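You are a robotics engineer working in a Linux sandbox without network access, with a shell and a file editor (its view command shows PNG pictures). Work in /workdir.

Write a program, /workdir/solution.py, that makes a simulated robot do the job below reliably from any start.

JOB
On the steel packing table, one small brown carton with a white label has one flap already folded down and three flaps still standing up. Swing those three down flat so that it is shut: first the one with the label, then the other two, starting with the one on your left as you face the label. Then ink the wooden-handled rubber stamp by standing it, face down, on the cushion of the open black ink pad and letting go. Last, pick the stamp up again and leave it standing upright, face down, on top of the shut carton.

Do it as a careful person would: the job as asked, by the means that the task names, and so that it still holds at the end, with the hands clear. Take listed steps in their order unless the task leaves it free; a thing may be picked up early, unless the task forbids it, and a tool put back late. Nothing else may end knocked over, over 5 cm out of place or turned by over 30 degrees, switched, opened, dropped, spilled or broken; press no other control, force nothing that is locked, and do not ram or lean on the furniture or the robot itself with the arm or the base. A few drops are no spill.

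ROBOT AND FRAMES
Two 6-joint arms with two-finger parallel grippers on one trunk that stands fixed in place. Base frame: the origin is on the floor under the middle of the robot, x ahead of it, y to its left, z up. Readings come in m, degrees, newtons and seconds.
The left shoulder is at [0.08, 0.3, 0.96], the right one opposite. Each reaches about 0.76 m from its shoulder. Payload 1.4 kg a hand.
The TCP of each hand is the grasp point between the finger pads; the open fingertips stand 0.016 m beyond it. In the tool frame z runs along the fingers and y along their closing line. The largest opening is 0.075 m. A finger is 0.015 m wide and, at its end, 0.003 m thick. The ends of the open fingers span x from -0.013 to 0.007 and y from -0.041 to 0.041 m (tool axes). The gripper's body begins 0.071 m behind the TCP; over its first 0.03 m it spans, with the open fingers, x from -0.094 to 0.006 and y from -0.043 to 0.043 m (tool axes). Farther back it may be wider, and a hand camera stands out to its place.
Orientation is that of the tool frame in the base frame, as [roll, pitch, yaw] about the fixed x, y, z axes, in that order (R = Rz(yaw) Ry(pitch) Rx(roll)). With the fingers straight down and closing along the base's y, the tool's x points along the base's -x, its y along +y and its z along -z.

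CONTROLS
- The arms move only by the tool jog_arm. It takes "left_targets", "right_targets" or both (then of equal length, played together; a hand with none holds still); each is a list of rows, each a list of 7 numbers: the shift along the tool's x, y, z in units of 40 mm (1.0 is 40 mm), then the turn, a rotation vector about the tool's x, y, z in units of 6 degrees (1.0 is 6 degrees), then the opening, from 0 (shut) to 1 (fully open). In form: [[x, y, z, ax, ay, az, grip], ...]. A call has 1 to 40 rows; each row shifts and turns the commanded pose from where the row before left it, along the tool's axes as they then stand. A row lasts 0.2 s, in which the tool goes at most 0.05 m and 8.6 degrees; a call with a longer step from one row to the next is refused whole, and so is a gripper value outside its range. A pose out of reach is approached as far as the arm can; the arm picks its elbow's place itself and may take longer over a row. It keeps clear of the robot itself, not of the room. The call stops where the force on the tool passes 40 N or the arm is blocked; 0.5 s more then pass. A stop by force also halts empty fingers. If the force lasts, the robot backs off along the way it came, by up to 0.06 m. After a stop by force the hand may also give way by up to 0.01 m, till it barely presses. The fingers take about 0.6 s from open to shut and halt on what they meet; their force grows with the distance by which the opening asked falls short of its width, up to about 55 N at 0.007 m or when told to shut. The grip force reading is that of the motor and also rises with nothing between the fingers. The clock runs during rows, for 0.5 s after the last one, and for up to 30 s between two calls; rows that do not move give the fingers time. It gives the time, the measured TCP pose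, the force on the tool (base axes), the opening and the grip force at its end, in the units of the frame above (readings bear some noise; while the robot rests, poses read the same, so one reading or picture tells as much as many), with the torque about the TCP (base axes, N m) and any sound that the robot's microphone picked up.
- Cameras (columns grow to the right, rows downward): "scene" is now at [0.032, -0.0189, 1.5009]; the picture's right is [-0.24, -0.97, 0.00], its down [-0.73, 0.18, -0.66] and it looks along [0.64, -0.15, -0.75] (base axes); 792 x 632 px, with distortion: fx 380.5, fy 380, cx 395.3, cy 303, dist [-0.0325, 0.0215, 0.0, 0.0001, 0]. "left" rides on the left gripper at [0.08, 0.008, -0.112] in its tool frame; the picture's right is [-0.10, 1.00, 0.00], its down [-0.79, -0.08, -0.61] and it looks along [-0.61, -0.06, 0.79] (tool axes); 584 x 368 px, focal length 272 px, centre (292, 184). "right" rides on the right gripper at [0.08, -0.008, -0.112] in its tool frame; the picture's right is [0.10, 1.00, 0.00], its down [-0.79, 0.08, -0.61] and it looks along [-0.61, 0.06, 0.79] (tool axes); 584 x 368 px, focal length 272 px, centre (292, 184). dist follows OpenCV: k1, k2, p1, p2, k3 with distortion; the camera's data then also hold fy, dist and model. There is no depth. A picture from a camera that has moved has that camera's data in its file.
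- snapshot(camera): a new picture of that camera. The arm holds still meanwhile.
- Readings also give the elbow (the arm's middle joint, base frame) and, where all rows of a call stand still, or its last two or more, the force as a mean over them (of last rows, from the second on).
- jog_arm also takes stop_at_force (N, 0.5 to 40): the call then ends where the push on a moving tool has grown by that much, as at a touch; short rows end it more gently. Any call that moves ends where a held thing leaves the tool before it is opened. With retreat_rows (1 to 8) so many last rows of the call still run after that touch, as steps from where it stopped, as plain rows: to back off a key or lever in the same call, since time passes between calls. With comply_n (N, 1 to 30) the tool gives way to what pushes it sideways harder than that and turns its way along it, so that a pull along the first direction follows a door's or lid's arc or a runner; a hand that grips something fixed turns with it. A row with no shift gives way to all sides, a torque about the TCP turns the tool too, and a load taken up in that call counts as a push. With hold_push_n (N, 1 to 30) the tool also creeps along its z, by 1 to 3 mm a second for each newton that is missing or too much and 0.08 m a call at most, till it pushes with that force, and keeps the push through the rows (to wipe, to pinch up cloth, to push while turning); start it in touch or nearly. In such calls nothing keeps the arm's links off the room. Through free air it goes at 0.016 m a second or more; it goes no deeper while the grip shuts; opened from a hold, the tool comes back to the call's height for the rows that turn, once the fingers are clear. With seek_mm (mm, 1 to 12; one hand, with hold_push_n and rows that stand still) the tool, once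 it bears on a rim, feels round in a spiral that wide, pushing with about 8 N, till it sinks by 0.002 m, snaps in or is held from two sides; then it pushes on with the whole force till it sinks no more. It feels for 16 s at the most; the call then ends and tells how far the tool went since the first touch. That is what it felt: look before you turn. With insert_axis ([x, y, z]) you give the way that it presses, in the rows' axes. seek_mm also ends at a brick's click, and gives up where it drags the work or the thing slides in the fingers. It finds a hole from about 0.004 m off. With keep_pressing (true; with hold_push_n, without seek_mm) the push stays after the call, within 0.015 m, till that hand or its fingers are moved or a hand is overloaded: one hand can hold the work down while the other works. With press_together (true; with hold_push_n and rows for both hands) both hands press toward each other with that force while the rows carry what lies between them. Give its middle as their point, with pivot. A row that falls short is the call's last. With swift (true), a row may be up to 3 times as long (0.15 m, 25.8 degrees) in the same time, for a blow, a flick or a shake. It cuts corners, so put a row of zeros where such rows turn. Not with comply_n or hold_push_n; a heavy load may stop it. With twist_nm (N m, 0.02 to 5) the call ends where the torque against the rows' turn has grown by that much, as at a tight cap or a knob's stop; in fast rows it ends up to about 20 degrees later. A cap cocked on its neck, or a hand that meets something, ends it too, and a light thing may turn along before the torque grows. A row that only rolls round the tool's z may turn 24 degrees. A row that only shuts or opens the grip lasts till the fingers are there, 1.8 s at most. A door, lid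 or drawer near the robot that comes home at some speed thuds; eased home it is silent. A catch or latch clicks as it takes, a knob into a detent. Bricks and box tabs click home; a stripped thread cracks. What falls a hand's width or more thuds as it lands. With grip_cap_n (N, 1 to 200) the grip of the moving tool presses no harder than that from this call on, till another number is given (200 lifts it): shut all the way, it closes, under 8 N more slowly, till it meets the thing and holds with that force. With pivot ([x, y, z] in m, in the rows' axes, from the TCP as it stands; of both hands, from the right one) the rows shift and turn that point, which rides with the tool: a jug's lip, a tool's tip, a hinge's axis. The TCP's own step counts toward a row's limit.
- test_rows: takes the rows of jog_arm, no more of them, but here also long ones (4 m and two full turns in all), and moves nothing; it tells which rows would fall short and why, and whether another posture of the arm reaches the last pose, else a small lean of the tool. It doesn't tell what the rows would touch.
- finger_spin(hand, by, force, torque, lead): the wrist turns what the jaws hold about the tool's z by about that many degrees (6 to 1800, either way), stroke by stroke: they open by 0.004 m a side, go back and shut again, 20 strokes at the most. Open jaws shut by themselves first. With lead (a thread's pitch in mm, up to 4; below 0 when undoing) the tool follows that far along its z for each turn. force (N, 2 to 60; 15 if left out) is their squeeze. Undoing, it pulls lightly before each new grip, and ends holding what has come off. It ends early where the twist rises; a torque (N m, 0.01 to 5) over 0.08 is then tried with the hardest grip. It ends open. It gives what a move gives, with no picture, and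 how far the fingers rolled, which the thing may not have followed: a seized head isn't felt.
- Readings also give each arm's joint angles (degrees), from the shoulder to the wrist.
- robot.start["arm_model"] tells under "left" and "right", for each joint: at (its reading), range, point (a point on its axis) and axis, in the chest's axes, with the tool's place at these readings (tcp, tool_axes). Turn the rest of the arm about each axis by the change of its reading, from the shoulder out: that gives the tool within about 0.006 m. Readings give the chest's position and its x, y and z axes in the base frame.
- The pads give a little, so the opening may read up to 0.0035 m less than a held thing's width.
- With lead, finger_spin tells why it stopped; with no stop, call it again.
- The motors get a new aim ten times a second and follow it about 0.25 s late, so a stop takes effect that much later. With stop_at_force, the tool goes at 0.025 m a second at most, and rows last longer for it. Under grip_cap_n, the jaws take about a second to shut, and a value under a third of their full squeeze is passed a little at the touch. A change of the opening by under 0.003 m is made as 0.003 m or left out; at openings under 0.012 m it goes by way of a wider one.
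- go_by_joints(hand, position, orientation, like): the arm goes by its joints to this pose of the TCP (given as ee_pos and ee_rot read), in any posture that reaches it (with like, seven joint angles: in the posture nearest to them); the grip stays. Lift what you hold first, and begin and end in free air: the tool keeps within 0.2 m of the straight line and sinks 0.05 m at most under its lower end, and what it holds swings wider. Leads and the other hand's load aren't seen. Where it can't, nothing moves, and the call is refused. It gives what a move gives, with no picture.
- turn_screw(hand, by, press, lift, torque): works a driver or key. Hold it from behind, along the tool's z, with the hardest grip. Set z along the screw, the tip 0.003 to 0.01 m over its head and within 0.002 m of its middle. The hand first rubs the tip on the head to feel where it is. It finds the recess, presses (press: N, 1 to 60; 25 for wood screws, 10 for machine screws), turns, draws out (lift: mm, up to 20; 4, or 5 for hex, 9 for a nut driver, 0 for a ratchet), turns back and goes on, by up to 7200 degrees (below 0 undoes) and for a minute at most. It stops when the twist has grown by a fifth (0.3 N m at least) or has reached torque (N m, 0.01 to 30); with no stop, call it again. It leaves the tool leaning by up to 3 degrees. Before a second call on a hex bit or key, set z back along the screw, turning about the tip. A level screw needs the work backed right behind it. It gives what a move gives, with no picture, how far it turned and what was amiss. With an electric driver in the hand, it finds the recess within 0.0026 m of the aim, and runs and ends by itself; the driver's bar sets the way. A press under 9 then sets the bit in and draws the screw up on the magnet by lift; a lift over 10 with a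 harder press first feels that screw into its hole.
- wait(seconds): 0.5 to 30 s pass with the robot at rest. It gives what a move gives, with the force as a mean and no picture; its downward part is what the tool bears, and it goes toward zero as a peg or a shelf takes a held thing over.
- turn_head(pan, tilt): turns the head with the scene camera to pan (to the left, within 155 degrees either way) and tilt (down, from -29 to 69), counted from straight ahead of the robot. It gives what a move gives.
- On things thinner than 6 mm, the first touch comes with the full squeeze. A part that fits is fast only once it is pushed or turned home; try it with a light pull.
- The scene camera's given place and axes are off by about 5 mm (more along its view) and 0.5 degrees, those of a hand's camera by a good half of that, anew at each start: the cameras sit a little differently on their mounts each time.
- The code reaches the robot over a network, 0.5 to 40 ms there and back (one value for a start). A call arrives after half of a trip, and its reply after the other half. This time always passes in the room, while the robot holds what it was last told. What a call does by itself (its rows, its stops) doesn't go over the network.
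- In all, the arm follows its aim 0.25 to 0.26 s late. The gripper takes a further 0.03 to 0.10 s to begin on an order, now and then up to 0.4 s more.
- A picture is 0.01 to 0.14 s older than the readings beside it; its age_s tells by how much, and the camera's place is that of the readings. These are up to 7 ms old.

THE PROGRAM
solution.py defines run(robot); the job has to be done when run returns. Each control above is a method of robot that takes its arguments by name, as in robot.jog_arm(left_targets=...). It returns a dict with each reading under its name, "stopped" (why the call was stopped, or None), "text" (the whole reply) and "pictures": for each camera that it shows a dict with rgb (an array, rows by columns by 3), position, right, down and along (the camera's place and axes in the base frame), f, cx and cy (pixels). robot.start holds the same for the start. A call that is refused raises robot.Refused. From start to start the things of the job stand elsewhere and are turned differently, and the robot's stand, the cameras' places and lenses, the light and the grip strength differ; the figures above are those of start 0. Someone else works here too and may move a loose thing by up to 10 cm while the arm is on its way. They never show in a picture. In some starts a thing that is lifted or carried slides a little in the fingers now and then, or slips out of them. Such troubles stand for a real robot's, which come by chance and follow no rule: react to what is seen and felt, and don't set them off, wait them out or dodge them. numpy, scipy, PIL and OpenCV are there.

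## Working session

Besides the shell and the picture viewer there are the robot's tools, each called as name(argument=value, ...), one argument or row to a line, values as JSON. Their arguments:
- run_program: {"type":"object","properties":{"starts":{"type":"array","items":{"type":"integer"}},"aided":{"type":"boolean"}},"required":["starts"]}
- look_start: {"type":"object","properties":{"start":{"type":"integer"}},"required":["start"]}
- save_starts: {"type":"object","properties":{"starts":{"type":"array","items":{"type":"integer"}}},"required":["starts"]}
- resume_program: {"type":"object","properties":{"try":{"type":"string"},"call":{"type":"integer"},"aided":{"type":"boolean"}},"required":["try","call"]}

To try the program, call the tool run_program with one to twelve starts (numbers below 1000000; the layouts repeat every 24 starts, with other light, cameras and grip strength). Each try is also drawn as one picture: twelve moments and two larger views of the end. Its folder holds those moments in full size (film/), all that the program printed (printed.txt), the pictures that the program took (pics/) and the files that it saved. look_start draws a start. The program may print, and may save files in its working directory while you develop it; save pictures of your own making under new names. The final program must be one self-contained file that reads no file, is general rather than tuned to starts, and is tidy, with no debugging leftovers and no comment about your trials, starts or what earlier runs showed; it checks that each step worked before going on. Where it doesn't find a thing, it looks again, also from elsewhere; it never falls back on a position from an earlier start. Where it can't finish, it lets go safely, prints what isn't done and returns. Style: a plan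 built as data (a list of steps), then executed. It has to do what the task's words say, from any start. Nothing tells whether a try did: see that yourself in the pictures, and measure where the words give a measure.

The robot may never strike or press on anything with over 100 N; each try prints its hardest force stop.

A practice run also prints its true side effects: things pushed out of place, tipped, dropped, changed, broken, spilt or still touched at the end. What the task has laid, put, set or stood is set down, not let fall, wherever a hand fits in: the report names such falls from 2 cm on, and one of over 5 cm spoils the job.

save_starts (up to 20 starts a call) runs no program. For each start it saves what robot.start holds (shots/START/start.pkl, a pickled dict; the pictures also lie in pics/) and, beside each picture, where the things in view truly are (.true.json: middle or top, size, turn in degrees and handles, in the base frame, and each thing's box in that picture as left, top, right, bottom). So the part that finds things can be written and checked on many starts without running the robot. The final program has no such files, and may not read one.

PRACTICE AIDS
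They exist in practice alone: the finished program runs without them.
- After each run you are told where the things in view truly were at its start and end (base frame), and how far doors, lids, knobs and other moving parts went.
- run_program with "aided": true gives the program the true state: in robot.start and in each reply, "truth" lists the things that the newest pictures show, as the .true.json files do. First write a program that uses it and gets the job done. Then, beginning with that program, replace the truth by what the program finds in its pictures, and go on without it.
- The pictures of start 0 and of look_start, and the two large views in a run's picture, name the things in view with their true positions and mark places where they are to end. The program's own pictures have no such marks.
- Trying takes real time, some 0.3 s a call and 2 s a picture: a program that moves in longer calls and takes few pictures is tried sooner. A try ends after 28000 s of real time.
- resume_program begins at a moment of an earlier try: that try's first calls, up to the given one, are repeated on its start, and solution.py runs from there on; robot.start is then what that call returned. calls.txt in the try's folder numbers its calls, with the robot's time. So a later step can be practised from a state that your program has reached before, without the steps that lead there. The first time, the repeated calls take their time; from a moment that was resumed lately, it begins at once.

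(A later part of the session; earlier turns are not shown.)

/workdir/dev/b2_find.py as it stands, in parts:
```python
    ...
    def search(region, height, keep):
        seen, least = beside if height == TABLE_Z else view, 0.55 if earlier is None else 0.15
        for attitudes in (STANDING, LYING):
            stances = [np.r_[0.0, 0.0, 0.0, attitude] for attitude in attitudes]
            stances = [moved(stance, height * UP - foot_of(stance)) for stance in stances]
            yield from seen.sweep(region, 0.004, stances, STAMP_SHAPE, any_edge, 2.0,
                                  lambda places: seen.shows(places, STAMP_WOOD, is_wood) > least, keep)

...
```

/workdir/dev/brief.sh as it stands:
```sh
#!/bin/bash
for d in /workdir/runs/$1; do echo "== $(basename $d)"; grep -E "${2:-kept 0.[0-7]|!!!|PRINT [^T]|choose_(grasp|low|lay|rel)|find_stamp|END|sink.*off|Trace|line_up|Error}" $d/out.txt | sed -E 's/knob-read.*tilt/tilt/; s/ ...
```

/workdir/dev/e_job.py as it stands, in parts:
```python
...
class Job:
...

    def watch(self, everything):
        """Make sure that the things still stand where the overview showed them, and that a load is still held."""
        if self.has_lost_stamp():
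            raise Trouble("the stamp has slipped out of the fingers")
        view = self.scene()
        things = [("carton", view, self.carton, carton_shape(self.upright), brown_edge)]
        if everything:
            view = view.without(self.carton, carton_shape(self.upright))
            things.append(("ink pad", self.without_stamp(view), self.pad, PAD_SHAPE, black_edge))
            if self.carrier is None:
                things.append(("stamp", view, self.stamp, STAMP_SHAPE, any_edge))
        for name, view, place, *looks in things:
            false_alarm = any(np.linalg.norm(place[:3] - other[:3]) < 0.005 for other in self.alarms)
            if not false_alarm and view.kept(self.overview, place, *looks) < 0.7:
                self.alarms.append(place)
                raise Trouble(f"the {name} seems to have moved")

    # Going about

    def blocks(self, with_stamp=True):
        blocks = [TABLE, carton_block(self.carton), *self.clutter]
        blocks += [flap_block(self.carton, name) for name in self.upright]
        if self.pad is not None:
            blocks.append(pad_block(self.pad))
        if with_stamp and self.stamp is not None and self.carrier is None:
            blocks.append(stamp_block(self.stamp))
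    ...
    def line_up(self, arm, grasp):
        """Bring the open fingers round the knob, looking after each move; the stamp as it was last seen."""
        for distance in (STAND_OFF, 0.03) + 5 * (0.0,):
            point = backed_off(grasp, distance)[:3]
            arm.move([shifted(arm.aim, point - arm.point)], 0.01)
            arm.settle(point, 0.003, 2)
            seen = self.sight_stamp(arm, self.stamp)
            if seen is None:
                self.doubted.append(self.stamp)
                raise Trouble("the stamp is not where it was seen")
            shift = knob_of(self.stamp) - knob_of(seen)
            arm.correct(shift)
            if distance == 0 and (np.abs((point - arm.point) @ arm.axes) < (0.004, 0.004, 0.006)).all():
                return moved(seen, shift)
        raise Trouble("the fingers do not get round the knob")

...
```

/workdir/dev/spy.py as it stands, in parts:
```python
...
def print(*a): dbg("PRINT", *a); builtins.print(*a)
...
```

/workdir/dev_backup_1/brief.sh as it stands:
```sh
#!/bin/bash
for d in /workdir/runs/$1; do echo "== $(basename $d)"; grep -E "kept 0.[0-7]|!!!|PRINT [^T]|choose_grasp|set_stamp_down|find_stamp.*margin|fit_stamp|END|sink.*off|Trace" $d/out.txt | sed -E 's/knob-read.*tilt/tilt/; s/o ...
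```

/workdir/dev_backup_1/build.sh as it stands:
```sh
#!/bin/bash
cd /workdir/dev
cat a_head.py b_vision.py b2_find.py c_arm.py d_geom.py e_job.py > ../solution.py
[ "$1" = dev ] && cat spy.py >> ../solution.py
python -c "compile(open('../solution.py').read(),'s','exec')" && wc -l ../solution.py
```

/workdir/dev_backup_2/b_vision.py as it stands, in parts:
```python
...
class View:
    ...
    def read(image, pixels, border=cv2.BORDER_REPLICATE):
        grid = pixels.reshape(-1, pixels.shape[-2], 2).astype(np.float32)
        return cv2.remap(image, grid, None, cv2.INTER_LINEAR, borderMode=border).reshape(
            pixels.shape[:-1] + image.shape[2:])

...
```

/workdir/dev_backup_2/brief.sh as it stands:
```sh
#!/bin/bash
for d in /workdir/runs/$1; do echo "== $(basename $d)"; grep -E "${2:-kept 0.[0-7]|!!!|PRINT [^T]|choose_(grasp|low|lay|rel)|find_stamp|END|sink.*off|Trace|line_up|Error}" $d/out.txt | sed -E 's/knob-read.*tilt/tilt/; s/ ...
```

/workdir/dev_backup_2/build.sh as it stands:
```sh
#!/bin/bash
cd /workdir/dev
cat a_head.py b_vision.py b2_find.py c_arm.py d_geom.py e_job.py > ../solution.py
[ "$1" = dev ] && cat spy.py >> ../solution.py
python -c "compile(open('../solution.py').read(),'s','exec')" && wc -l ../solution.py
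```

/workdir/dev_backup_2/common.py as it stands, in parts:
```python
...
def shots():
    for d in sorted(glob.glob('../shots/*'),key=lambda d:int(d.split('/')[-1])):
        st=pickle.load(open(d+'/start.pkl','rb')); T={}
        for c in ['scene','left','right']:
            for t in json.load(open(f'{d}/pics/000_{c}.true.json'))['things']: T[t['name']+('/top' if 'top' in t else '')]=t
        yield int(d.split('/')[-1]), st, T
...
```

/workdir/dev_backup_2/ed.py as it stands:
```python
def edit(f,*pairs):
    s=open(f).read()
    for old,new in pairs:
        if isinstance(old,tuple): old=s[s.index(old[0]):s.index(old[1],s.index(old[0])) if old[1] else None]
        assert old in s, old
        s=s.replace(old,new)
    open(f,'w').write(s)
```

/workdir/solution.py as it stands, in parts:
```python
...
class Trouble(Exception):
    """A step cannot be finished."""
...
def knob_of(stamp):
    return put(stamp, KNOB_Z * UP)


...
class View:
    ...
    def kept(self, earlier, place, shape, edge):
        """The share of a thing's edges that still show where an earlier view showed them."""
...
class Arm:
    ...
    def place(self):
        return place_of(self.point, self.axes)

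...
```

run_program(
  starts=[8032,8033,8034,8035,8036,8037,8038,8039],
)

```text
start 8032: the program ran to its end; ended at 323 s after 159 calls; force stops 0; side effects: none; picture: runs/020_start8032/film.png
truly, at the start (base frame, m): printed parcel carton front flap middle [0.418, -0.151, 1.048], turned to -1.7 degrees (shut 90.0, open -10.0); printed parcel carton left flap middle [0.512, -0.059, 1.049], turned to -0.0 degrees (shut 90.0, open -10.0); printed parcel carton right flap middle [0.52, -0.236, 1.049], turned to -1.0 degrees (shut 90.0, open -10.0); rubber stamp middle [0.365, 0.035, 0.839], turned 65.0 degrees; ink pad top [0.564, 0.098, 0.814], turned -90.0 degrees; printed parcel carton middle [0.516, -0.147, 0.901], turned -88.0 degrees; snack catalogue middle [0.404, 0.323, 0.811], turned -88.0 degrees; snack catalogue middle [0.404, 0.32, 0.807], turned -87.0 degrees; snack catalogue middle [0.404, 0.317, 0.802], turned -85.0 degrees; ink pad middle [0.6, 0.098, 0.808], turned -90.0 degrees; can of sweet red beans middle [0.558, -0.145, 0.861], turned -90.0 degrees; printed parcel carton back flap middle [0.563, -0.145, 0.999], turned to 90.0 degrees (shut 90.0, open -10.0); long parcel carton left flap middle [0.482, -0.564, 1.049], turned to 1.4 degrees (shut 90.0, open -10.0); long parcel carton middle [0.489, -0.651, 0.901], turned -85.0 degrees
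truly, at the end (base frame, m): printed parcel carton front flap middle [0.469, -0.149, 0.997], turned to 91.6 degrees (shut 90.0, open -10.0); printed parcel carton left flap middle [0.515, -0.106, 1.002], turned to 90.2 degrees (shut 90.0, open -10.0); printed parcel carton right flap middle [0.518, -0.188, 1.004], turned to 88.1 degrees (shut 90.0, open -10.0); rubber stamp middle [0.508, -0.1, 1.042], turned 85.0 degrees; ink pad top [0.564, 0.098, 0.814], turned -90.0 degrees; printed parcel carton middle [0.516, -0.147, 0.901], turned -88.0 degrees; long parcel carton front flap middle [0.379, -0.66, 1.047], turned to -10.0 degrees (shut 90.0, open -10.0); long parcel carton left flap middle [0.482, -0.564, 1.049], turned to 1.4 degrees (shut 90.0, open -10.0); long parcel carton middle [0.489, -0.651, 0.901], turned -85.0 degrees; snack catalogue middle [0.404, 0.323, 0.811], turned -88.0 degrees; snack catalogue middle [0.404, 0.32, 0.807], turned -87.0 degrees; snack catalogue middle [0.404, 0.317, 0.802], turned -85.0 degrees; long parcel carton back flap middle [0.598, -0.642, 1.048], turned to -7.0 degrees (shut 90.0, open -10.0); chocolate bar middle [0.43, 0.84, 0.807], turned 0.0 degrees
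truly, parts that move: printed parcel carton front flap turns from 90 (shut) to -10 (open) degrees: -1.7 at the start, -1.7 to 91.6 on the way, 91.6 at the end; printed parcel carton left flap turns from 90 (shut) to -10 (open) degrees: -0 at the start, -0 to 90.2 on the way, 90.2 at the end; printed parcel carton right flap turns from 90 (shut) to -10 (open) degrees: -1 at the start, -1 to 88.2 on the way, 88.1 at the end; printed parcel carton back flap turns from 90 (shut) to -10 (open) degrees: 90 at the start, 90 to 90.2 on the way, 90.2 at the end; long parcel carton left flap turns from 90 (shut) to -10 (open) degrees: 1.4 at the start, 1.4 to 1.4 on the way, 1.4 at the end; long parcel carton back flap turns from 90 (shut) to -10 (open) degrees: -7 at the start, -7 to -7 on the way, -7 at the end; long parcel carton right flap turns from 90 (shut) to -10 (open) degrees: 0 at the start, 0 to 0 on the way, 0 at the end; rice cracker case front flap turns from 90 (shut) to -10 (open) degrees: 97.2 at the start, 97.2 to 97.2 on the way, 97.2 at the end
The carton is shut and the inked stamp stands on it.

start 8033: the program ran to its end; ended at 321 s after 155 calls; force stops 0; side effects: none; picture: runs/020_start8033/film.png
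truly, at the start (base frame, m): printed parcel carton front flap middle [0.468, 0.094, 1.048], turned to -1.7 degrees (shut 90.0, open -10.0); printed parcel carton left flap middle [0.562, 0.186, 1.049], turned to -0.0 degrees (shut 90.0, open -10.0); printed parcel carton right flap middle [0.57, 0.009, 1.049], turned to -1.0 degrees (shut 90.0, open -10.0); rubber stamp middle [0.571, 0.319, 0.839], turned 148.0 degrees; ink pad top [0.695, 0.361, 0.814], turned -84.0 degrees; printed parcel carton middle [0.566, 0.098, 0.901], turned -88.0 degrees; snack catalogue middle [0.454, 0.563, 0.802], turned -85.0 degrees; snack catalogue middle [0.454, 0.566, 0.807], turned -87.0 degrees; snack catalogue middle [0.454, 0.569, 0.811], turned -88.0 degrees; printed parcel carton back flap middle [0.613, 0.1, 0.999], turned to 90.0 degrees (shut 90.0, open -10.0); ink pad middle [0.731, 0.365, 0.808], turned -84.0 degrees
truly, at the end (base frame, m): printed parcel carton front flap middle [0.519, 0.096, 0.997], turned to 92.3 degrees (shut 90.0, open -10.0); printed parcel carton left flap middle [0.565, 0.139, 1.002], turned to 90.2 degrees (shut 90.0, open -10.0); printed parcel carton right flap middle [0.568, 0.057, 1.003], turned to 88.2 degrees (shut 90.0, open -10.0); rubber stamp middle [0.563, 0.152, 1.042], turned 79.0 degrees; ink pad top [0.695, 0.361, 0.814], turned -84.0 degrees; printed parcel carton middle [0.566, 0.098, 0.901], turned -88.0 degrees; long parcel carton front flap middle [0.429, -0.76, 1.047], turned to -10.0 degrees (shut 90.0, open -10.0); snack catalogue middle [0.454, 0.569, 0.811], turned -88.0 degrees; snack catalogue middle [0.454, 0.566, 0.807], turned -87.0 degrees; snack catalogue middle [0.454, 0.563, 0.802], turned -85.0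 degrees; long parcel carton left flap middle [0.532, -0.664, 1.049], turned to 1.4 degrees (shut 90.0, open -10.0); chocolate bar middle [0.48, 0.74, 0.807], turned 0.0 degrees; long parcel carton middle [0.539, -0.751, 0.901], turned -85.0 degrees
truly, parts that move: printed parcel carton front flap turns from 90 (shut) to -10 (open) degrees: -1.7 at the start, -1.7 to 92.3 on the way, 92.3 at the end; printed parcel carton left flap turns from 90 (shut) to -10 (open) degrees: -0 at the start, -0 to 90.2 on the way, 90.2 at the end; printed parcel carton right flap turns from 90 (shut) to -10 (open) degrees: -1 at the start, -1 to 88.2 on the way, 88.2 at the end; printed parcel carton back flap turns from 90 (shut) to -10 (open) degrees: 90 at the start, 90 to 90.2 on the way, 90.2 at the end; long parcel carton left flap turns from 90 (shut) to -10 (open) degrees: 1.4 at the start, 1.4 to 1.4 on the way, 1.4 at the end; rice cracker case front flap turns from 90 (shut) to -10 (open) degrees: 97.2 at the start, 97.2 to 97.2 on the way, 97.2 at the end; half packed parcel carton left flap turns from 90 (shut) to -10 (open) degrees: -6.2 at the start, -6.2 to -6.2 on the way, -6.2 at the end; half packed parcel carton front flap turns from 90 (shut) to -10 (open) degrees: -2.2 at the start, -2.2 to -2.2 on the way, -2.2 at the end
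The carton is shut and the inked stamp stands on it.

start 8034: the program ran to its end; ended at 325 s after 156 calls; force stops 0; side effects: none; picture: runs/020_start8034/film.png
truly, at the start (base frame, m): printed parcel carton front flap middle [0.518, -0.039, 1.048], turned to -1.7 degrees (shut 90.0, open -10.0); printed parcel carton left flap middle [0.612, 0.053, 1.049], turned to -0.0 degrees (shut 90.0, open -10.0); printed parcel carton right flap middle [0.62, -0.124, 1.049], turned to -1.0 degrees (shut 90.0, open -10.0); rubber stamp middle [0.563, 0.239, 0.839], turned 4.0 degrees; ink pad top [0.705, 0.315, 0.814], turned -35.0 degrees; printed parcel carton middle [0.616, -0.035, 0.901], turned -88.0 degrees; snack catalogue middle [0.504, 0.429, 0.802], turned -85.0 degrees; snack catalogue middle [0.504, 0.432, 0.807], turned -87.0 degrees; snack catalogue middle [0.504, 0.435, 0.811], turned -88.0 degrees; ink pad middle [0.726, 0.345, 0.808], turned -35.0 degrees; long parcel carton left flap middle [0.482, -0.614, 1.049], turned to 1.4 degrees (shut 90.0, open -10.0); printed parcel carton back flap middle [0.663, -0.033, 0.999], turned to 90.0 degrees (shut 90.0, open -10.0); long parcel carton middle [0.489, -0.701, 0.901], turned -85.0 degrees; long parcel carton front flap middle [0.379, -0.71, 1.047], turned to -10.0 degrees (shut 90.0, open -10.0)
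truly, at the end (base frame, m): printed parcel carton front flap middle [0.569, -0.037, 0.997], turned to 91.5 degrees (shut 90.0, open -10.0); printed parcel carton left flap middle [0.615, 0.006, 1.002], turned to 90.2 degrees (shut 90.0, open -10.0); printed parcel carton right flap middle [0.618, -0.076, 1.003], turned to 88.2 degrees (shut 90.0, open -10.0); rubber stamp middle [0.579, 0.013, 1.042], turned -73.0 degrees; ink pad top [0.705, 0.315, 0.814], turned -35.0 degrees; printed parcel carton middle [0.616, -0.035, 0.901], turned -88.0 degrees; long parcel carton front flap middle [0.379, -0.71, 1.047], turned to -10.0 degrees (shut 90.0, open -10.0); long parcel carton left flap middle [0.482, -0.614, 1.049], turned to 1.4 degrees (shut 90.0, open -10.0); long parcel carton middle [0.489, -0.701, 0.901], turned -85.0 degrees; snack catalogue middle [0.504, 0.435, 0.811], turned -88.0 degrees; snack catalogue middle [0.504, 0.432, 0.807], turned -87.0 degrees; snack catalogue middle [0.504, 0.429, 0.802], turned -85.0 degrees; chocolate bar middle [0.43, 0.79, 0.807], turned 0.0 degrees; long parcel carton right flap middle [0.497, -0.789, 1.049], turned to 0.0 degrees (shut 90.0, open -10.0); long parcel carton back flap middle [0.598, -0.692, 1.048], turned to -7.0 degrees (shut 90.0, open -10.0); chocolate bar middle [0.43, 0.89, 0.807], turned 0.0 degrees
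truly, parts that move: printed parcel carton front flap turns from 90 (shut) to -10 (open) degrees: -1.7 at the start, -1.7 to 91.5 on the way, 91.5 at the end; printed parcel carton left flap turns from 90 (shut) to -10 (open) degrees: -0 at the start, -0 to 90.2 on the way, 90.2 at the end; printed parcel carton right flap turns from 90 (shut) to -10 (open) degrees: -1 at the start, -1 to 88.2 on the way, 88.2 at the end; long parcel carton left flap turns from 90 (shut) to -10 (open) degrees: 1.4 at the start, 1.4 to 1.4 on the way, 1.4 at the end; printed parcel carton back flap turns from 90 (shut) to -10 (open) degrees: 90 at the start, 90 to 90.3 on the way, 90.3 at the end; long parcel carton front flap turns from 90 (shut) to -10 (open) degrees: -10 at the start, -10 to -10 on the way, -10 at the end; long parcel carton right flap turns from 90 (shut) to -10 (open) degrees: 0 at the start, 0 to 0 on the way, 0 at the end; long parcel carton back flap turns from 90 (shut) to -10 (open) degrees: -7 at the start, -7 to -7 on the way, -7 at the end
The carton is shut and the inked stamp stands on it.

start 8035: the program ran to its end; ended at 318 s after 154 calls; force stops 0; side effects: none; picture: runs/020_start8035/film.png
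truly, at the start (base frame, m): printed parcel carton front flap middle [0.468, -0.141, 1.048], turned to -1.7 degrees (shut 90.0, open -10.0); printed parcel carton left flap middle [0.562, -0.049, 1.049], turned to -0.0 degrees (shut 90.0, open -10.0); printed parcel carton right flap middle [0.57, -0.226, 1.049], turned to -1.0 degrees (shut 90.0, open -10.0); rubber stamp middle [0.532, 0.147, 0.839], turned -92.0 degrees; ink pad top [0.712, 0.206, 0.814], turned -168.0 degrees; printed parcel carton middle [0.566, -0.137, 0.901], turned -88.0 degrees; snack catalogue middle [0.454, 0.334, 0.811], turned -88.0 degrees; snack catalogue middle [0.454, 0.331, 0.807], turned -87.0 degrees; snack catalogue middle [0.454, 0.328, 0.802], turned -85.0 degrees; printed parcel carton back flap middle [0.613, -0.135, 0.999], turned to 90.0 degrees (shut 90.0, open -10.0); ink pad middle [0.719, 0.171, 0.808], turned -168.0 degrees; long parcel carton left flap middle [0.532, -0.664, 1.049], turned to 1.4 degrees (shut 90.0, open -10.0)
truly, at the end (base frame, m): printed parcel carton front flap middle [0.519, -0.139, 0.997], turned to 92.4 degrees (shut 90.0, open -10.0); printed parcel carton left flap middle [0.565, -0.096, 1.002], turned to 90.2 degrees (shut 90.0, open -10.0); printed parcel carton right flap middle [0.568, -0.178, 1.003], turned to 88.2 degrees (shut 90.0, open -10.0); rubber stamp middle [0.548, -0.091, 1.042], turned 171.0 degrees; ink pad top [0.711, 0.207, 0.814], turned -168.0 degrees; printed parcel carton middle [0.566, -0.137, 0.901], turned -88.0 degrees; long parcel carton front flap middle [0.429, -0.76, 1.047], turned to -10.0 degrees (shut 90.0, open -10.0); long parcel carton left flap middle [0.532, -0.664, 1.049], turned to 1.4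 degrees (shut 90.0, open -10.0); snack catalogue middle [0.454, 0.334, 0.811], turned -88.0 degrees; snack catalogue middle [0.454, 0.331, 0.807], turned -87.0 degrees; snack catalogue middle [0.454, 0.328, 0.802], turned -85.0 degrees; chocolate bar middle [0.48, 0.74, 0.807], turned 0.0 degrees; long parcel carton middle [0.539, -0.751, 0.901], turned -85.0 degrees
truly, parts that move: printed parcel carton front flap turns from 90 (shut) to -10 (open) degrees: -1.7 at the start, -1.7 to 92.4 on the way, 92.4 at the end; printed parcel carton left flap turns from 90 (shut) to -10 (open) degrees: -0 at the start, -0 to 90.2 on the way, 90.2 at the end; printed parcel carton right flap turns from 90 (shut) to -10 (open) degrees: -1 at the start, -1 to 88.2 on the way, 88.2 at the end; printed parcel carton back flap turns from 90 (shut) to -10 (open) degrees: 90 at the start, 90 to 90.3 on the way, 90.3 at the end; long parcel carton left flap turns from 90 (shut) to -10 (open) degrees: 1.4 at the start, 1.4 to 1.4 on the way, 1.4 at the end; long parcel carton front flap turns from 90 (shut) to -10 (open) degrees: -10 at the start, -10 to -10 on the way, -10 at the end; rice cracker case front flap turns from 90 (shut) to -10 (open) degrees: 97.2 at the start, 97.2 to 97.2 on the way, 97.2 at the end; half packed parcel carton front flap turns from 90 (shut) to -10 (open) degrees: -2.2 at the start, -2.2 to -2.2 on the way, -2.2 at the end
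The carton is shut and the inked stamp stands on it.

start 8036: the program ran to its end; ended at 316 s after 149 calls; force stops 0; side effects: none; picture: runs/020_start8036/film.png
truly, at the start (base frame, m): printed parcel carton front flap middle [0.518, 0.048, 1.048], turned to -1.7 degrees (shut 90.0, open -10.0); printed parcel carton left flap middle [0.612, 0.14, 1.049], turned to -0.0 degrees (shut 90.0, open -10.0); printed parcel carton right flap middle [0.62, -0.037, 1.049], turned to -1.0 degrees (shut 90.0, open -10.0); rubber stamp middle [0.487, 0.269, 0.839], turned 76.0 degrees; printed parcel carton middle [0.616, 0.052, 0.901], turned -88.0 degrees; snack catalogue middle [0.504, 0.516, 0.802], turned -85.0 degrees; snack catalogue middle [0.504, 0.519, 0.807], turned -87.0 degrees; snack catalogue middle [0.504, 0.522, 0.811], turned -88.0 degrees; ink pad middle [0.699, 0.406, 0.808], turned -138.0 degrees; printed parcel carton back flap middle [0.663, 0.054, 0.999], turned to 90.0 degrees (shut 90.0, open -10.0); long parcel carton left flap middle [0.582, -0.614, 1.049], turned to 1.4 degrees (shut 90.0, open -10.0); long parcel carton middle [0.589, -0.701, 0.901], turned -85.0 degrees
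truly, at the end (base frame, m): printed parcel carton front flap middle [0.569, 0.05, 0.996], turned to 93.7 degrees (shut 90.0, open -10.0); printed parcel carton left flap middle [0.614, 0.093, 1.002], turned to 90.2 degrees (shut 90.0, open -10.0); printed parcel carton right flap middle [0.618, 0.011, 1.003], turned to 88.2 degrees (shut 90.0, open -10.0); rubber stamp middle [0.612, 0.105, 1.042], turned 6.0 degrees; ink pad top [0.675, 0.433, 0.814], turned -138.0 degrees; printed parcel carton middle [0.616, 0.052, 0.901], turned -88.0 degrees; long parcel carton front flap middle [0.479, -0.71, 1.047], turned to -10.0 degrees (shut 90.0, open -10.0); snack catalogue middle [0.504, 0.522, 0.811], turned -88.0 degrees; snack catalogue middle [0.504, 0.519, 0.807], turned -87.0 degrees; snack catalogue middle [0.504, 0.516, 0.802], turned -85.0 degrees; long parcel carton left flap middle [0.582, -0.614, 1.049], turned to 1.4 degrees (shut 90.0, open -10.0); long parcel carton middle [0.589, -0.701, 0.901], turned -85.0 degrees; chocolate bar middle [0.53, 0.79, 0.807], turned 0.0 degrees
truly, parts that move: printed parcel carton front flap turns from 90 (shut) to -10 (open) degrees: -1.7 at the start, -1.7 to 93.7 on the way, 93.7 at the end; printed parcel carton left flap turns from 90 (shut) to -10 (open) degrees: -0 at the start, -0 to 90.2 on the way, 90.2 at the end; printed parcel carton right flap turns from 90 (shut) to -10 (open) degrees: -1 at the start, -1 to 88.2 on the way, 88.2 at the end; printed parcel carton back flap turns from 90 (shut) to -10 (open) degrees: 90 at the start, 90 to 90.2 on the way, 90.2 at the end; long parcel carton left flap turns from 90 (shut) to -10 (open) degrees: 1.4 at the start, 1.4 to 1.4 on the way, 1.4 at the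 end; long parcel carton front flap turns from 90 (shut) to -10 (open) degrees: -10 at the start, -10 to -10 on the way, -10 at the end; rice cracker case front flap turns from 90 (shut) to -10 (open) degrees: 97.2 at the start, 97.2 to 97.2 on the way, 97.2 at the end; half packed parcel carton left flap turns from 90 (shut) to -10 (open) degrees: -6.2 at the start, -6.2 to -6.2 on the way, -6.2 at the end
The carton is shut and the inked stamp stands on it.

start 8037: the program ran to its end; ended at 342 s after 148 calls; force stops 0; side effects: none; picture: runs/020_start8037/film.png
truly, at the start (base frame, m): printed parcel carton front flap middle [0.468, 0.169, 1.048], turned to -1.7 degrees (shut 90.0, open -10.0); printed parcel carton left flap middle [0.562, 0.261, 1.049], turned to -0.0 degrees (shut 90.0, open -10.0); printed parcel carton right flap middle [0.57, 0.084, 1.049], turned to -1.0 degrees (shut 90.0, open -10.0); rubber stamp middle [0.461, 0.446, 0.839], turned 8.0 degrees; ink pad top [0.624, 0.352, 0.814], turned -29.0 degrees; printed parcel carton middle [0.566, 0.173, 0.901], turned -88.0 degrees; ink pad middle [0.642, 0.384, 0.808], turned -29.0 degrees; printed parcel carton back flap middle [0.613, 0.175, 0.999], turned to 90.0 degrees (shut 90.0, open -10.0); long parcel carton middle [0.539, -0.651, 0.901], turned -85.0 degrees; snack catalogue middle [0.454, 0.638, 0.802], turned -85.0 degrees; snack catalogue middle [0.454, 0.641, 0.807], turned -87.0 degrees; snack catalogue middle [0.454, 0.644, 0.811], turned -88.0 degrees
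truly, at the end (base frame, m): printed parcel carton front flap middle [0.519, 0.171, 0.998], turned to 90.8 degrees (shut 90.0, open -10.0); printed parcel carton left flap middle [0.565, 0.214, 1.002], turned to 90.2 degrees (shut 90.0, open -10.0); printed parcel carton right flap middle [0.568, 0.132, 1.004], turned to 88.1 degrees (shut 90.0, open -10.0); rubber stamp middle [0.561, 0.217, 1.042], turned -37.0 degrees; ink pad top [0.624, 0.352, 0.814], turned -29.0 degrees; printed parcel carton middle [0.566, 0.173, 0.901], turned -88.0 degrees; long parcel carton front flap middle [0.429, -0.66, 1.047], turned to -10.0 degrees (shut 90.0, open -10.0); snack catalogue middle [0.454, 0.644, 0.811], turned -88.0 degrees; snack catalogue middle [0.454, 0.641, 0.807], turned -87.0 degrees; snack catalogue middle [0.454, 0.638, 0.802], turned -85.0 degrees; long parcel carton left flap middle [0.532, -0.564, 1.049], turned to 1.4 degrees (shut 90.0, open -10.0); long parcel carton middle [0.539, -0.651, 0.901], turned -85.0 degrees; long parcel carton right flap middle [0.547, -0.739, 1.049], turned to 0.0 degrees (shut 90.0, open -10.0)
truly, parts that move: printed parcel carton front flap turns from 90 (shut) to -10 (open) degrees: -1.7 at the start, -1.7 to 90.8 on the way, 90.8 at the end; printed parcel carton left flap turns from 90 (shut) to -10 (open) degrees: -0 at the start, -0 to 90.2 on the way, 90.2 at the end; printed parcel carton right flap turns from 90 (shut) to -10 (open) degrees: -1 at the start, -1 to 88.2 on the way, 88.1 at the end; printed parcel carton back flap turns from 90 (shut) to -10 (open) degrees: 90 at the start, 90 to 90.2 on the way, 90.2 at the end; long parcel carton front flap turns from 90 (shut) to -10 (open) degrees: -10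 at the start, -10 to -10 on the way, -10 at the end; long parcel carton left flap turns from 90 (shut) to -10 (open) degrees: 1.4 at the start, 1.4 to 1.4 on the way, 1.4 at the end; long parcel carton right flap turns from 90 (shut) to -10 (open) degrees: 0 at the start, 0 to 0 on the way, 0 at the end; rice cracker case front flap turns from 90 (shut) to -10 (open) degrees: 97.2 at the start, 97.2 to 97.2 on the way, 97.2 at the end
The carton is shut and the inked stamp stands on it.

start 8038: the program ran to its end; ended at 324 s after 156 calls; force stops 0; side effects: none; picture: runs/020_start8038/film.png
truly, at the start (base frame, m): printed parcel carton front flap middle [0.468, 0.135, 1.048], turned to -1.7 degrees (shut 90.0, open -10.0); printed parcel carton left flap middle [0.562, 0.227, 1.049], turned to -0.0 degrees (shut 90.0, open -10.0); printed parcel carton right flap middle [0.57, 0.05, 1.049], turned to -1.0 degrees (shut 90.0, open -10.0); rubber stamp middle [0.437, 0.277, 0.839], turned 158.0 degrees; printed parcel carton middle [0.566, 0.139, 0.901], turned -88.0 degrees; ink pad middle [0.65, 0.41, 0.808], turned -85.0 degrees; printed parcel carton back flap middle [0.613, 0.141, 0.999], turned to 90.0 degrees (shut 90.0, open -10.0); snack catalogue middle [0.454, 0.603, 0.802], turned -85.0 degrees; snack catalogue middle [0.454, 0.606, 0.807], turned -87.0 degrees; snack catalogue middle [0.454, 0.609, 0.811], turned -88.0 degrees; long parcel carton middle [0.539, -0.701, 0.901], turned -85.0 degrees
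truly, at the end (base frame, m): printed parcel carton front flap middle [0.519, 0.137, 0.998], turned to 91.4 degrees (shut 90.0, open -10.0); printed parcel carton left flap middle [0.565, 0.18, 1.002], turned to 90.1 degrees (shut 90.0, open -10.0); printed parcel carton right flap middle [0.568, 0.098, 1.004], turned to 88.1 degrees (shut 90.0, open -10.0); rubber stamp middle [0.559, 0.189, 1.042], turned -106.0 degrees; ink pad top [0.614, 0.407, 0.814], turned -85.0 degrees; printed parcel carton middle [0.566, 0.139, 0.901], turned -88.0 degrees; long parcel carton front flap middle [0.429, -0.71, 1.047], turned to -10.0 degrees (shut 90.0, open -10.0); snack catalogue middle [0.454, 0.609, 0.811], turned -88.0 degrees; snack catalogue middle [0.454, 0.606, 0.807], turned -87.0 degrees; snack catalogue middle [0.454, 0.603, 0.802], turned -85.0 degrees; long parcel carton left flap middle [0.532, -0.614, 1.049], turned to 1.4 degrees (shut 90.0, open -10.0); long parcel carton middle [0.539, -0.701, 0.901], turned -85.0 degrees; chocolate bar middle [0.48, 0.79, 0.807], turned 0.0 degrees
truly, parts that move: printed parcel carton front flap turns from 90 (shut) to -10 (open) degrees: -1.7 at the start, -1.7 to 91.4 on the way, 91.4 at the end; printed parcel carton left flap turns from 90 (shut) to -10 (open) degrees: -0 at the start, -0 to 90.2 on the way, 90.1 at the end; printed parcel carton right flap turns from 90 (shut) to -10 (open) degrees: -1 at the start, -1 to 88.2 on the way, 88.1 at the end; printed parcel carton back flap turns from 90 (shut) to -10 (open) degrees: 90 at the start, 90 to 90.2 on the way, 90.2 at the end; long parcel carton left flap turns from 90 (shut) to -10 (open) degrees: 1.4 at the start, 1.4 to 1.4 on the way, 1.4 at the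 end; rice cracker case front flap turns from 90 (shut) to -10 (open) degrees: 97.2 at the start, 97.2 to 97.2 on the way, 97.2 at the end; half packed parcel carton left flap turns from 90 (shut) to -10 (open) degrees: -6.2 at the start, -6.2 to -6.2 on the way, -6.2 at the end; long parcel carton front flap turns from 90 (shut) to -10 (open) degrees: -10 at the start, -10 to -10 on the way, -10 at the end
The carton is shut and the inked stamp stands on it.

start 8039: the program ran to its end; ended at 322 s after 156 calls; force stops 0; side effects: none; picture: runs/020_start8039/film.png
truly, at the start (base frame, m): printed parcel carton front flap middle [0.468, -0.173, 1.048], turned to -1.7 degrees (shut 90.0, open -10.0); printed parcel carton left flap middle [0.562, -0.081, 1.049], turned to -0.0 degrees (shut 90.0, open -10.0); printed parcel carton right flap middle [0.57, -0.258, 1.049], turned to -1.0 degrees (shut 90.0, open -10.0); rubber stamp middle [0.503, 0.13, 0.839], turned -175.0 degrees; ink pad top [0.674, 0.191, 0.814], turned 135.0 degrees; printed parcel carton middle [0.566, -0.169, 0.901], turned -88.0 degrees; snack catalogue middle [0.454, 0.301, 0.811], turned -88.0 degrees; snack catalogue middle [0.454, 0.298, 0.807], turned -87.0 degrees; snack catalogue middle [0.454, 0.295, 0.802], turned -85.0 degrees; ink pad middle [0.648, 0.165, 0.808], turned 135.0 degrees; printed parcel carton back flap middle [0.613, -0.167, 0.999], turned to 90.0 degrees (shut 90.0, open -10.0); long parcel carton left flap middle [0.532, -0.564, 1.049], turned to 1.4 degrees (shut 90.0, open -10.0); long parcel carton front flap middle [0.429, -0.66, 1.047], turned to -10.0 degrees (shut 90.0, open -10.0); long parcel carton middle [0.539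, -0.651, 0.901], turned -85.0 degrees
truly, at the end (base frame, m): printed parcel carton front flap middle [0.519, -0.171, 0.996], turned to 92.7 degrees (shut 90.0, open -10.0); printed parcel carton left flap middle [0.564, -0.128, 1.002], turned to 90.2 degrees (shut 90.0, open -10.0); printed parcel carton right flap middle [0.568, -0.21, 1.004], turned to 88.1 degrees (shut 90.0, open -10.0); rubber stamp middle [0.528, -0.125, 1.042], turned 82.0 degrees; ink pad top [0.674, 0.191, 0.814], turned 135.0 degrees; printed parcel carton middle [0.566, -0.169, 0.901], turned -88.0 degrees; long parcel carton front flap middle [0.429, -0.66, 1.047], turned to -10.0 degrees (shut 90.0, open -10.0); long parcel carton left flap middle [0.532, -0.564, 1.049], turned to 1.4 degrees (shut 90.0, open -10.0); long parcel carton middle [0.539, -0.651, 0.901], turned -85.0 degrees; snack catalogue middle [0.454, 0.301, 0.811], turned -88.0 degrees; long parcel carton right flap middle [0.547, -0.739, 1.049], turned to 0.0 degrees (shut 90.0, open -10.0); snack catalogue middle [0.454, 0.298, 0.807], turned -87.0 degrees; snack catalogue middle [0.454, 0.295, 0.802], turned -85.0 degrees
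truly, parts that move: printed parcel carton front flap turns from 90 (shut) to -10 (open) degrees: -1.7 at the start, -1.7 to 92.7 on the way, 92.7 at the end; printed parcel carton left flap turns from 90 (shut) to -10 (open) degrees: -0 at the start, -0 to 90.2 on the way, 90.2 at the end; printed parcel carton right flap turns from 90 (shut) to -10 (open) degrees: -1 at the start, -1 to 88.2 on the way, 88.1 at the end; printed parcel carton back flap turns from 90 (shut) to -10 (open) degrees: 90 at the start, 90 to 90.3 on the way, 90.3 at the end; long parcel carton left flap turns from 90 (shut) to -10 (open) degrees: 1.4 at the start, 1.4 to 1.4 on the way, 1.4 at the end; long parcel carton front flap turns from 90 (shut) to -10 (open) degrees: -10 at the start, -10 to -10 on the way, -10 at the end; long parcel carton right flap turns from 90 (shut) to -10 (open) degrees: 0 at the start, 0 to 0 on the way, 0 at the end; rice cracker case front flap turns from 90 (shut) to -10 (open) degrees: 97.2 at the start, 97.2 to 97.2 on the way, 97.2 at the end
The carton is shut and the inked stamp stands on it.
```

```bash
cd /workdir/dev; ./brief.sh '020*' 'kept 0.[0-7]|!!!|PRINT [^T]|margin -?[0-9]|Trace|Error' | uniq | cut -c1-110
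```

```text
== 020_start8032
[116] F stands [89. 0. 0.] mid [0.549 0.098 0.853] n=4 0.73 0.73 L0.46 L0.35 margin 11 
[117] F stands [90. 0. 0.] mid [0.549 0.098 0.853] n=5 0.72 0.72 L0.45 L0.40 0.34 margin 12 
== 020_start8033
[111] F stands [103. 0. 0.] mid [0.688 0.357 0.853] n=5 0.72 0.72 L0.45 L0.45 0.39 margin 4 
[112] F stands [101. 0. 0.] mid [0.688 0.357 0.853] n=5 0.72 0.72 L0.47 L0.44 0.38 margin 5 
== 020_start8034
[114] F stands [150. 0. 0.] mid [0.701 0.319 0.853] n=5 0.68 0.68 L0.52 0.35 L0.34 margin 11 
[115] F stands [150. 0. 0.] mid [0.701 0.319 0.853] n=5 0.68 0.68 L0.52 L0.35 0.34 margin 12 
== 020_start8035
[113] F stands [22. 0. 0.] mid [0.702 0.215 0.853] n=5 0.72 0.72 L0.62 L0.52 0.37 margin 3 
[114] F stands [21. 0. 0.] mid [0.702 0.215 0.853] n=5 0.72 0.71 L0.62 L0.52 0.36 margin 3 
== 020_start8036
!!! short call 28 ["left hand out of reach, approached as far as the arm can: row 4 (row 4: the arm can't take
[106] F stands [43. 0. 0.] mid [0.646 0.446 0.853] n=4 0.68 0.68 L0.59 L0.45 margin 7 
[107] F stands [42. 0. 0.] mid [0.645 0.446 0.853] n=4 0.68 0.68 L0.58 L0.44 margin 7 
== 020_start8037
[110] F stands [150. 0. 0.] mid [0.63 0.357 0.853] n=23 0.56 0.56 0.56 L0.46 L0.46 0.44 margin 13 
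[111] F stands [156. 0. 0.] mid [0.631 0.358 0.853] n=23 0.57 0.56 0.56 L0.46 L0.46 0.44 margin 9 
== 020_start8038
[115] F stands [96. 0. 0.] mid [0.605 0.395 0.853] n=5 0.70 0.70 L0.42 L0.38 0.34 margin 9 
[116] F stands [96. 0. 0.] mid [0.605 0.395 0.853] n=5 0.71 0.71 L0.41 L0.38 0.34 margin 9 
== 020_start8039
[115] F stands [-48. 0. 0.] mid [0.675 0.201 0.853] n=4 0.69 0.69 L0.46 L0.40 margin 8 
[116] F stands [139. 0. 0.] mid [0.676 0.202 0.853] n=4 0.71 0.69 L0.46 L0.40 margin 5 
```

```bash
cd /workdir/dev; cat > v.py <<'E'
exec(open('common.py').read())
import re
TS={s:T for s,S,T in shots()}
for d in sorted(glob.glob('../runs/01[89]_*')+glob.glob('../runs/020_*')):
    s=int(d.split('start')[1]); T=TS[s%24]; txt=open(d+'/out.txt').read()
    m=re.search(r'find_stamp \w+ \[[^]]*\] mid \[([^]]*)\]',txt); f=np.array(m.group(1).split(),float)
    p=np.array(re.search(r'find_pad \[([^]]*)\]',txt).group(1).split(),float)
    c=np.array(re.search(r'find_carton \[([^]]*)\]',txt).group(1).split(),float)
    g=lambda k,v,fn: ((v[:2]-fn(T)[:2])*1000).round() if k in T else None
    fits=[np.array(x.split(),float) for x in re.findall(r'fit_about m [\d.]+ shift \[([^]]*)\]',txt)]
    print(s,s%24,'carton',g('printed parcel carton',c,tr_carton),'pad',g('ink pad',p,tr_pad),'stamp',g('rubber stamp',f,tr_stamp), re.findall(r'take_stamp open ([\d.]+)',txt), re.findall(r'sink off.*open ([\d.]+)',txt))
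E
python v.py
```

```text
8016 0 carton [-2.  2.] pad None stamp [-5.  3.] ['0.0289', '0.0294'] ['0.0289', '0.0294']
8017 1 carton [ 1. -2.] pad [0. 0.] stamp [-3.  0.] ['0.0288', '0.0293', '0.0295'] ['0.0288', '0.0293', '0.0295']
8018 2 carton [ 3. -3.] pad [ 2. -1.] stamp [ 0. -1.] ['0.0293', '0.0294'] ['0.0293', '0.0294']
8019 3 carton [11.  7.] pad [14. 12.] stamp [6. 8.] ['0.0294', '0.0296'] ['0.0294', '0.0296']
8020 4 carton [ 3. -2.] pad [ 0. -1.] stamp [-1. -2.] ['0.0293', '0.0295'] ['0.0293', '0.0295']
8021 5 carton [-7.  3.] pad [-10.   5.] stamp [-8.  6.] ['0.0293', '0.0295'] ['0.0293', '0.0295']
8022 6 carton [13.  4.] pad [13.  5.] stamp [10.  4.] ['0.0292', '0.0297'] ['0.0292', '0.0297']
8023 7 carton [ 1. -3.] pad [ 0. -2.] stamp [ 0. -3.] ['0.0294', '0.0294'] ['0.0294', '0.0294']
8024 8 carton [13.  3.] pad [16.  5.] stamp [12.  4.] ['0.0292', '0.0296'] ['0.0292', '0.0296']
8025 9 carton [7. 5.] pad [7. 5.] stamp [6. 5.] ['0.0292', '0.0292'] ['0.0292', '0.0292']
8026 10 carton [6. 3.] pad [1. 2.] stamp [1. 1.] ['0.0293', '0.0291'] ['0.0293', '0.0291']
8027 11 carton [4. 2.] pad [1. 4.] stamp [1. 3.] ['0.0292', '0.0296'] ['0.0292', '0.0296']
8028 12 carton [-4. -1.] pad [-7.  0.] stamp [-8. -1.] ['0.0294', '0.0298'] ['0.0294', '0.0296']
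8029 13 carton [ 3. -2.] pad [ 0. -2.] stamp [-1. -4.] ['0.0293', '0.0296'] ['0.0293', '0.0296']
8030 14 carton [ 4. 10.] pad [1. 9.] stamp [3. 8.] ['0.0291', '0.0298', '0.0294'] ['0.0294', '0.0298', '0.0294']
8031 15 carton [7. 2.] pad [5. 4.] stamp [4. 4.] ['0.0293', '0.0293'] ['0.0293', '0.0293']
8032 16 carton [-11.   1.] pad [-12.   3.] stamp [-12.   3.] ['0.0293', '0.0294'] ['0.0293', '0.0294']
8033 17 carton [1. 1.] pad [1. 1.] stamp [0. 1.] ['0.0293', '0.0293'] ['0.0293', '0.0293']
8034 18 carton [ 0. -5.] pad [2. 1.] stamp [-2.  0.] ['0.0294', '0.0298'] ['0.0293', '0.0293']
8035 19 carton [ 0. -5.] pad [1. 3.] stamp [1. 2.] ['0.0290', '0.0292'] ['0.0290', '0.0292']
8036 20 carton [-12.  10.] pad [-18.  12.] stamp [-14.  11.] ['0.0292', '0.0292'] ['0.0292', '0.0292']
8037 21 carton [ 8. -1.] pad [9. 0.] stamp [ 8. -3.] ['0.0293', '0.0288'] ['0.0293', '0.0288']
8038 22 carton [-3. -2.] pad [-5. -3.] stamp [-6. -1.] ['0.0293', '0.0293'] ['0.0293', '0.0293']
8039 23 carton [ 3. -2.] pad [0. 2.] stamp [-2.  3.] ['0.0295', '0.0298'] ['0.0293', '0.0295']
```

```bash
cd /workdir/dev; cat > v2.py <<'E'
from ed import edit
edit('e_job.py',
('''    def watch(self, everything):''','''    def alarm(self, name, place):
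        """Break off, since a thing seems to have left that place; unless this has proved wrong before."""
        if all(np.linalg.norm(place[:3] - other[:3]) > 0.005 for other in self.alarms):
            self.alarms.append(place)
            raise Trouble(f"the {name} seems to have moved")

    def watch(self, everything):'''),
(('''            false_alarm = any(''','''    # Going about'''),
'''            if view.kept(self.overview, place, *looks) < 0.7:
                self.alarm(name, place)

'''),
('''            shift = knob_of(self.stamp) - knob_of(seen)
''','''            shift = knob_of(self.stamp) - knob_of(seen)
            if np.linalg.norm(shift[:2]) > 0.022:
                self.alarm("stamp", self.stamp)
'''))
E
python v2.py; ./build.sh dev; echo 'DROPS += [False]' >> ../solution.py; grep -h -A1 "choose_grasp" ../runs/01[89]*/out.txt ../runs/020*/out.txt | grep fit_about | sed -E 's/.*shift \[([^]]*)\].*/\1/' | awk '{printf "%d ", sqrt($1*$1+$2*$2)}'
```

```text
1635 ../solution.py
7 14 22 3 4 5 4 11 11 10 5 8 5 6 5 8 4 3 5 6 8 8 2 5 2 16 3 4 2 1 6 9 7 12 6 9 5 11 7 6 5 3 8 9 5 
```

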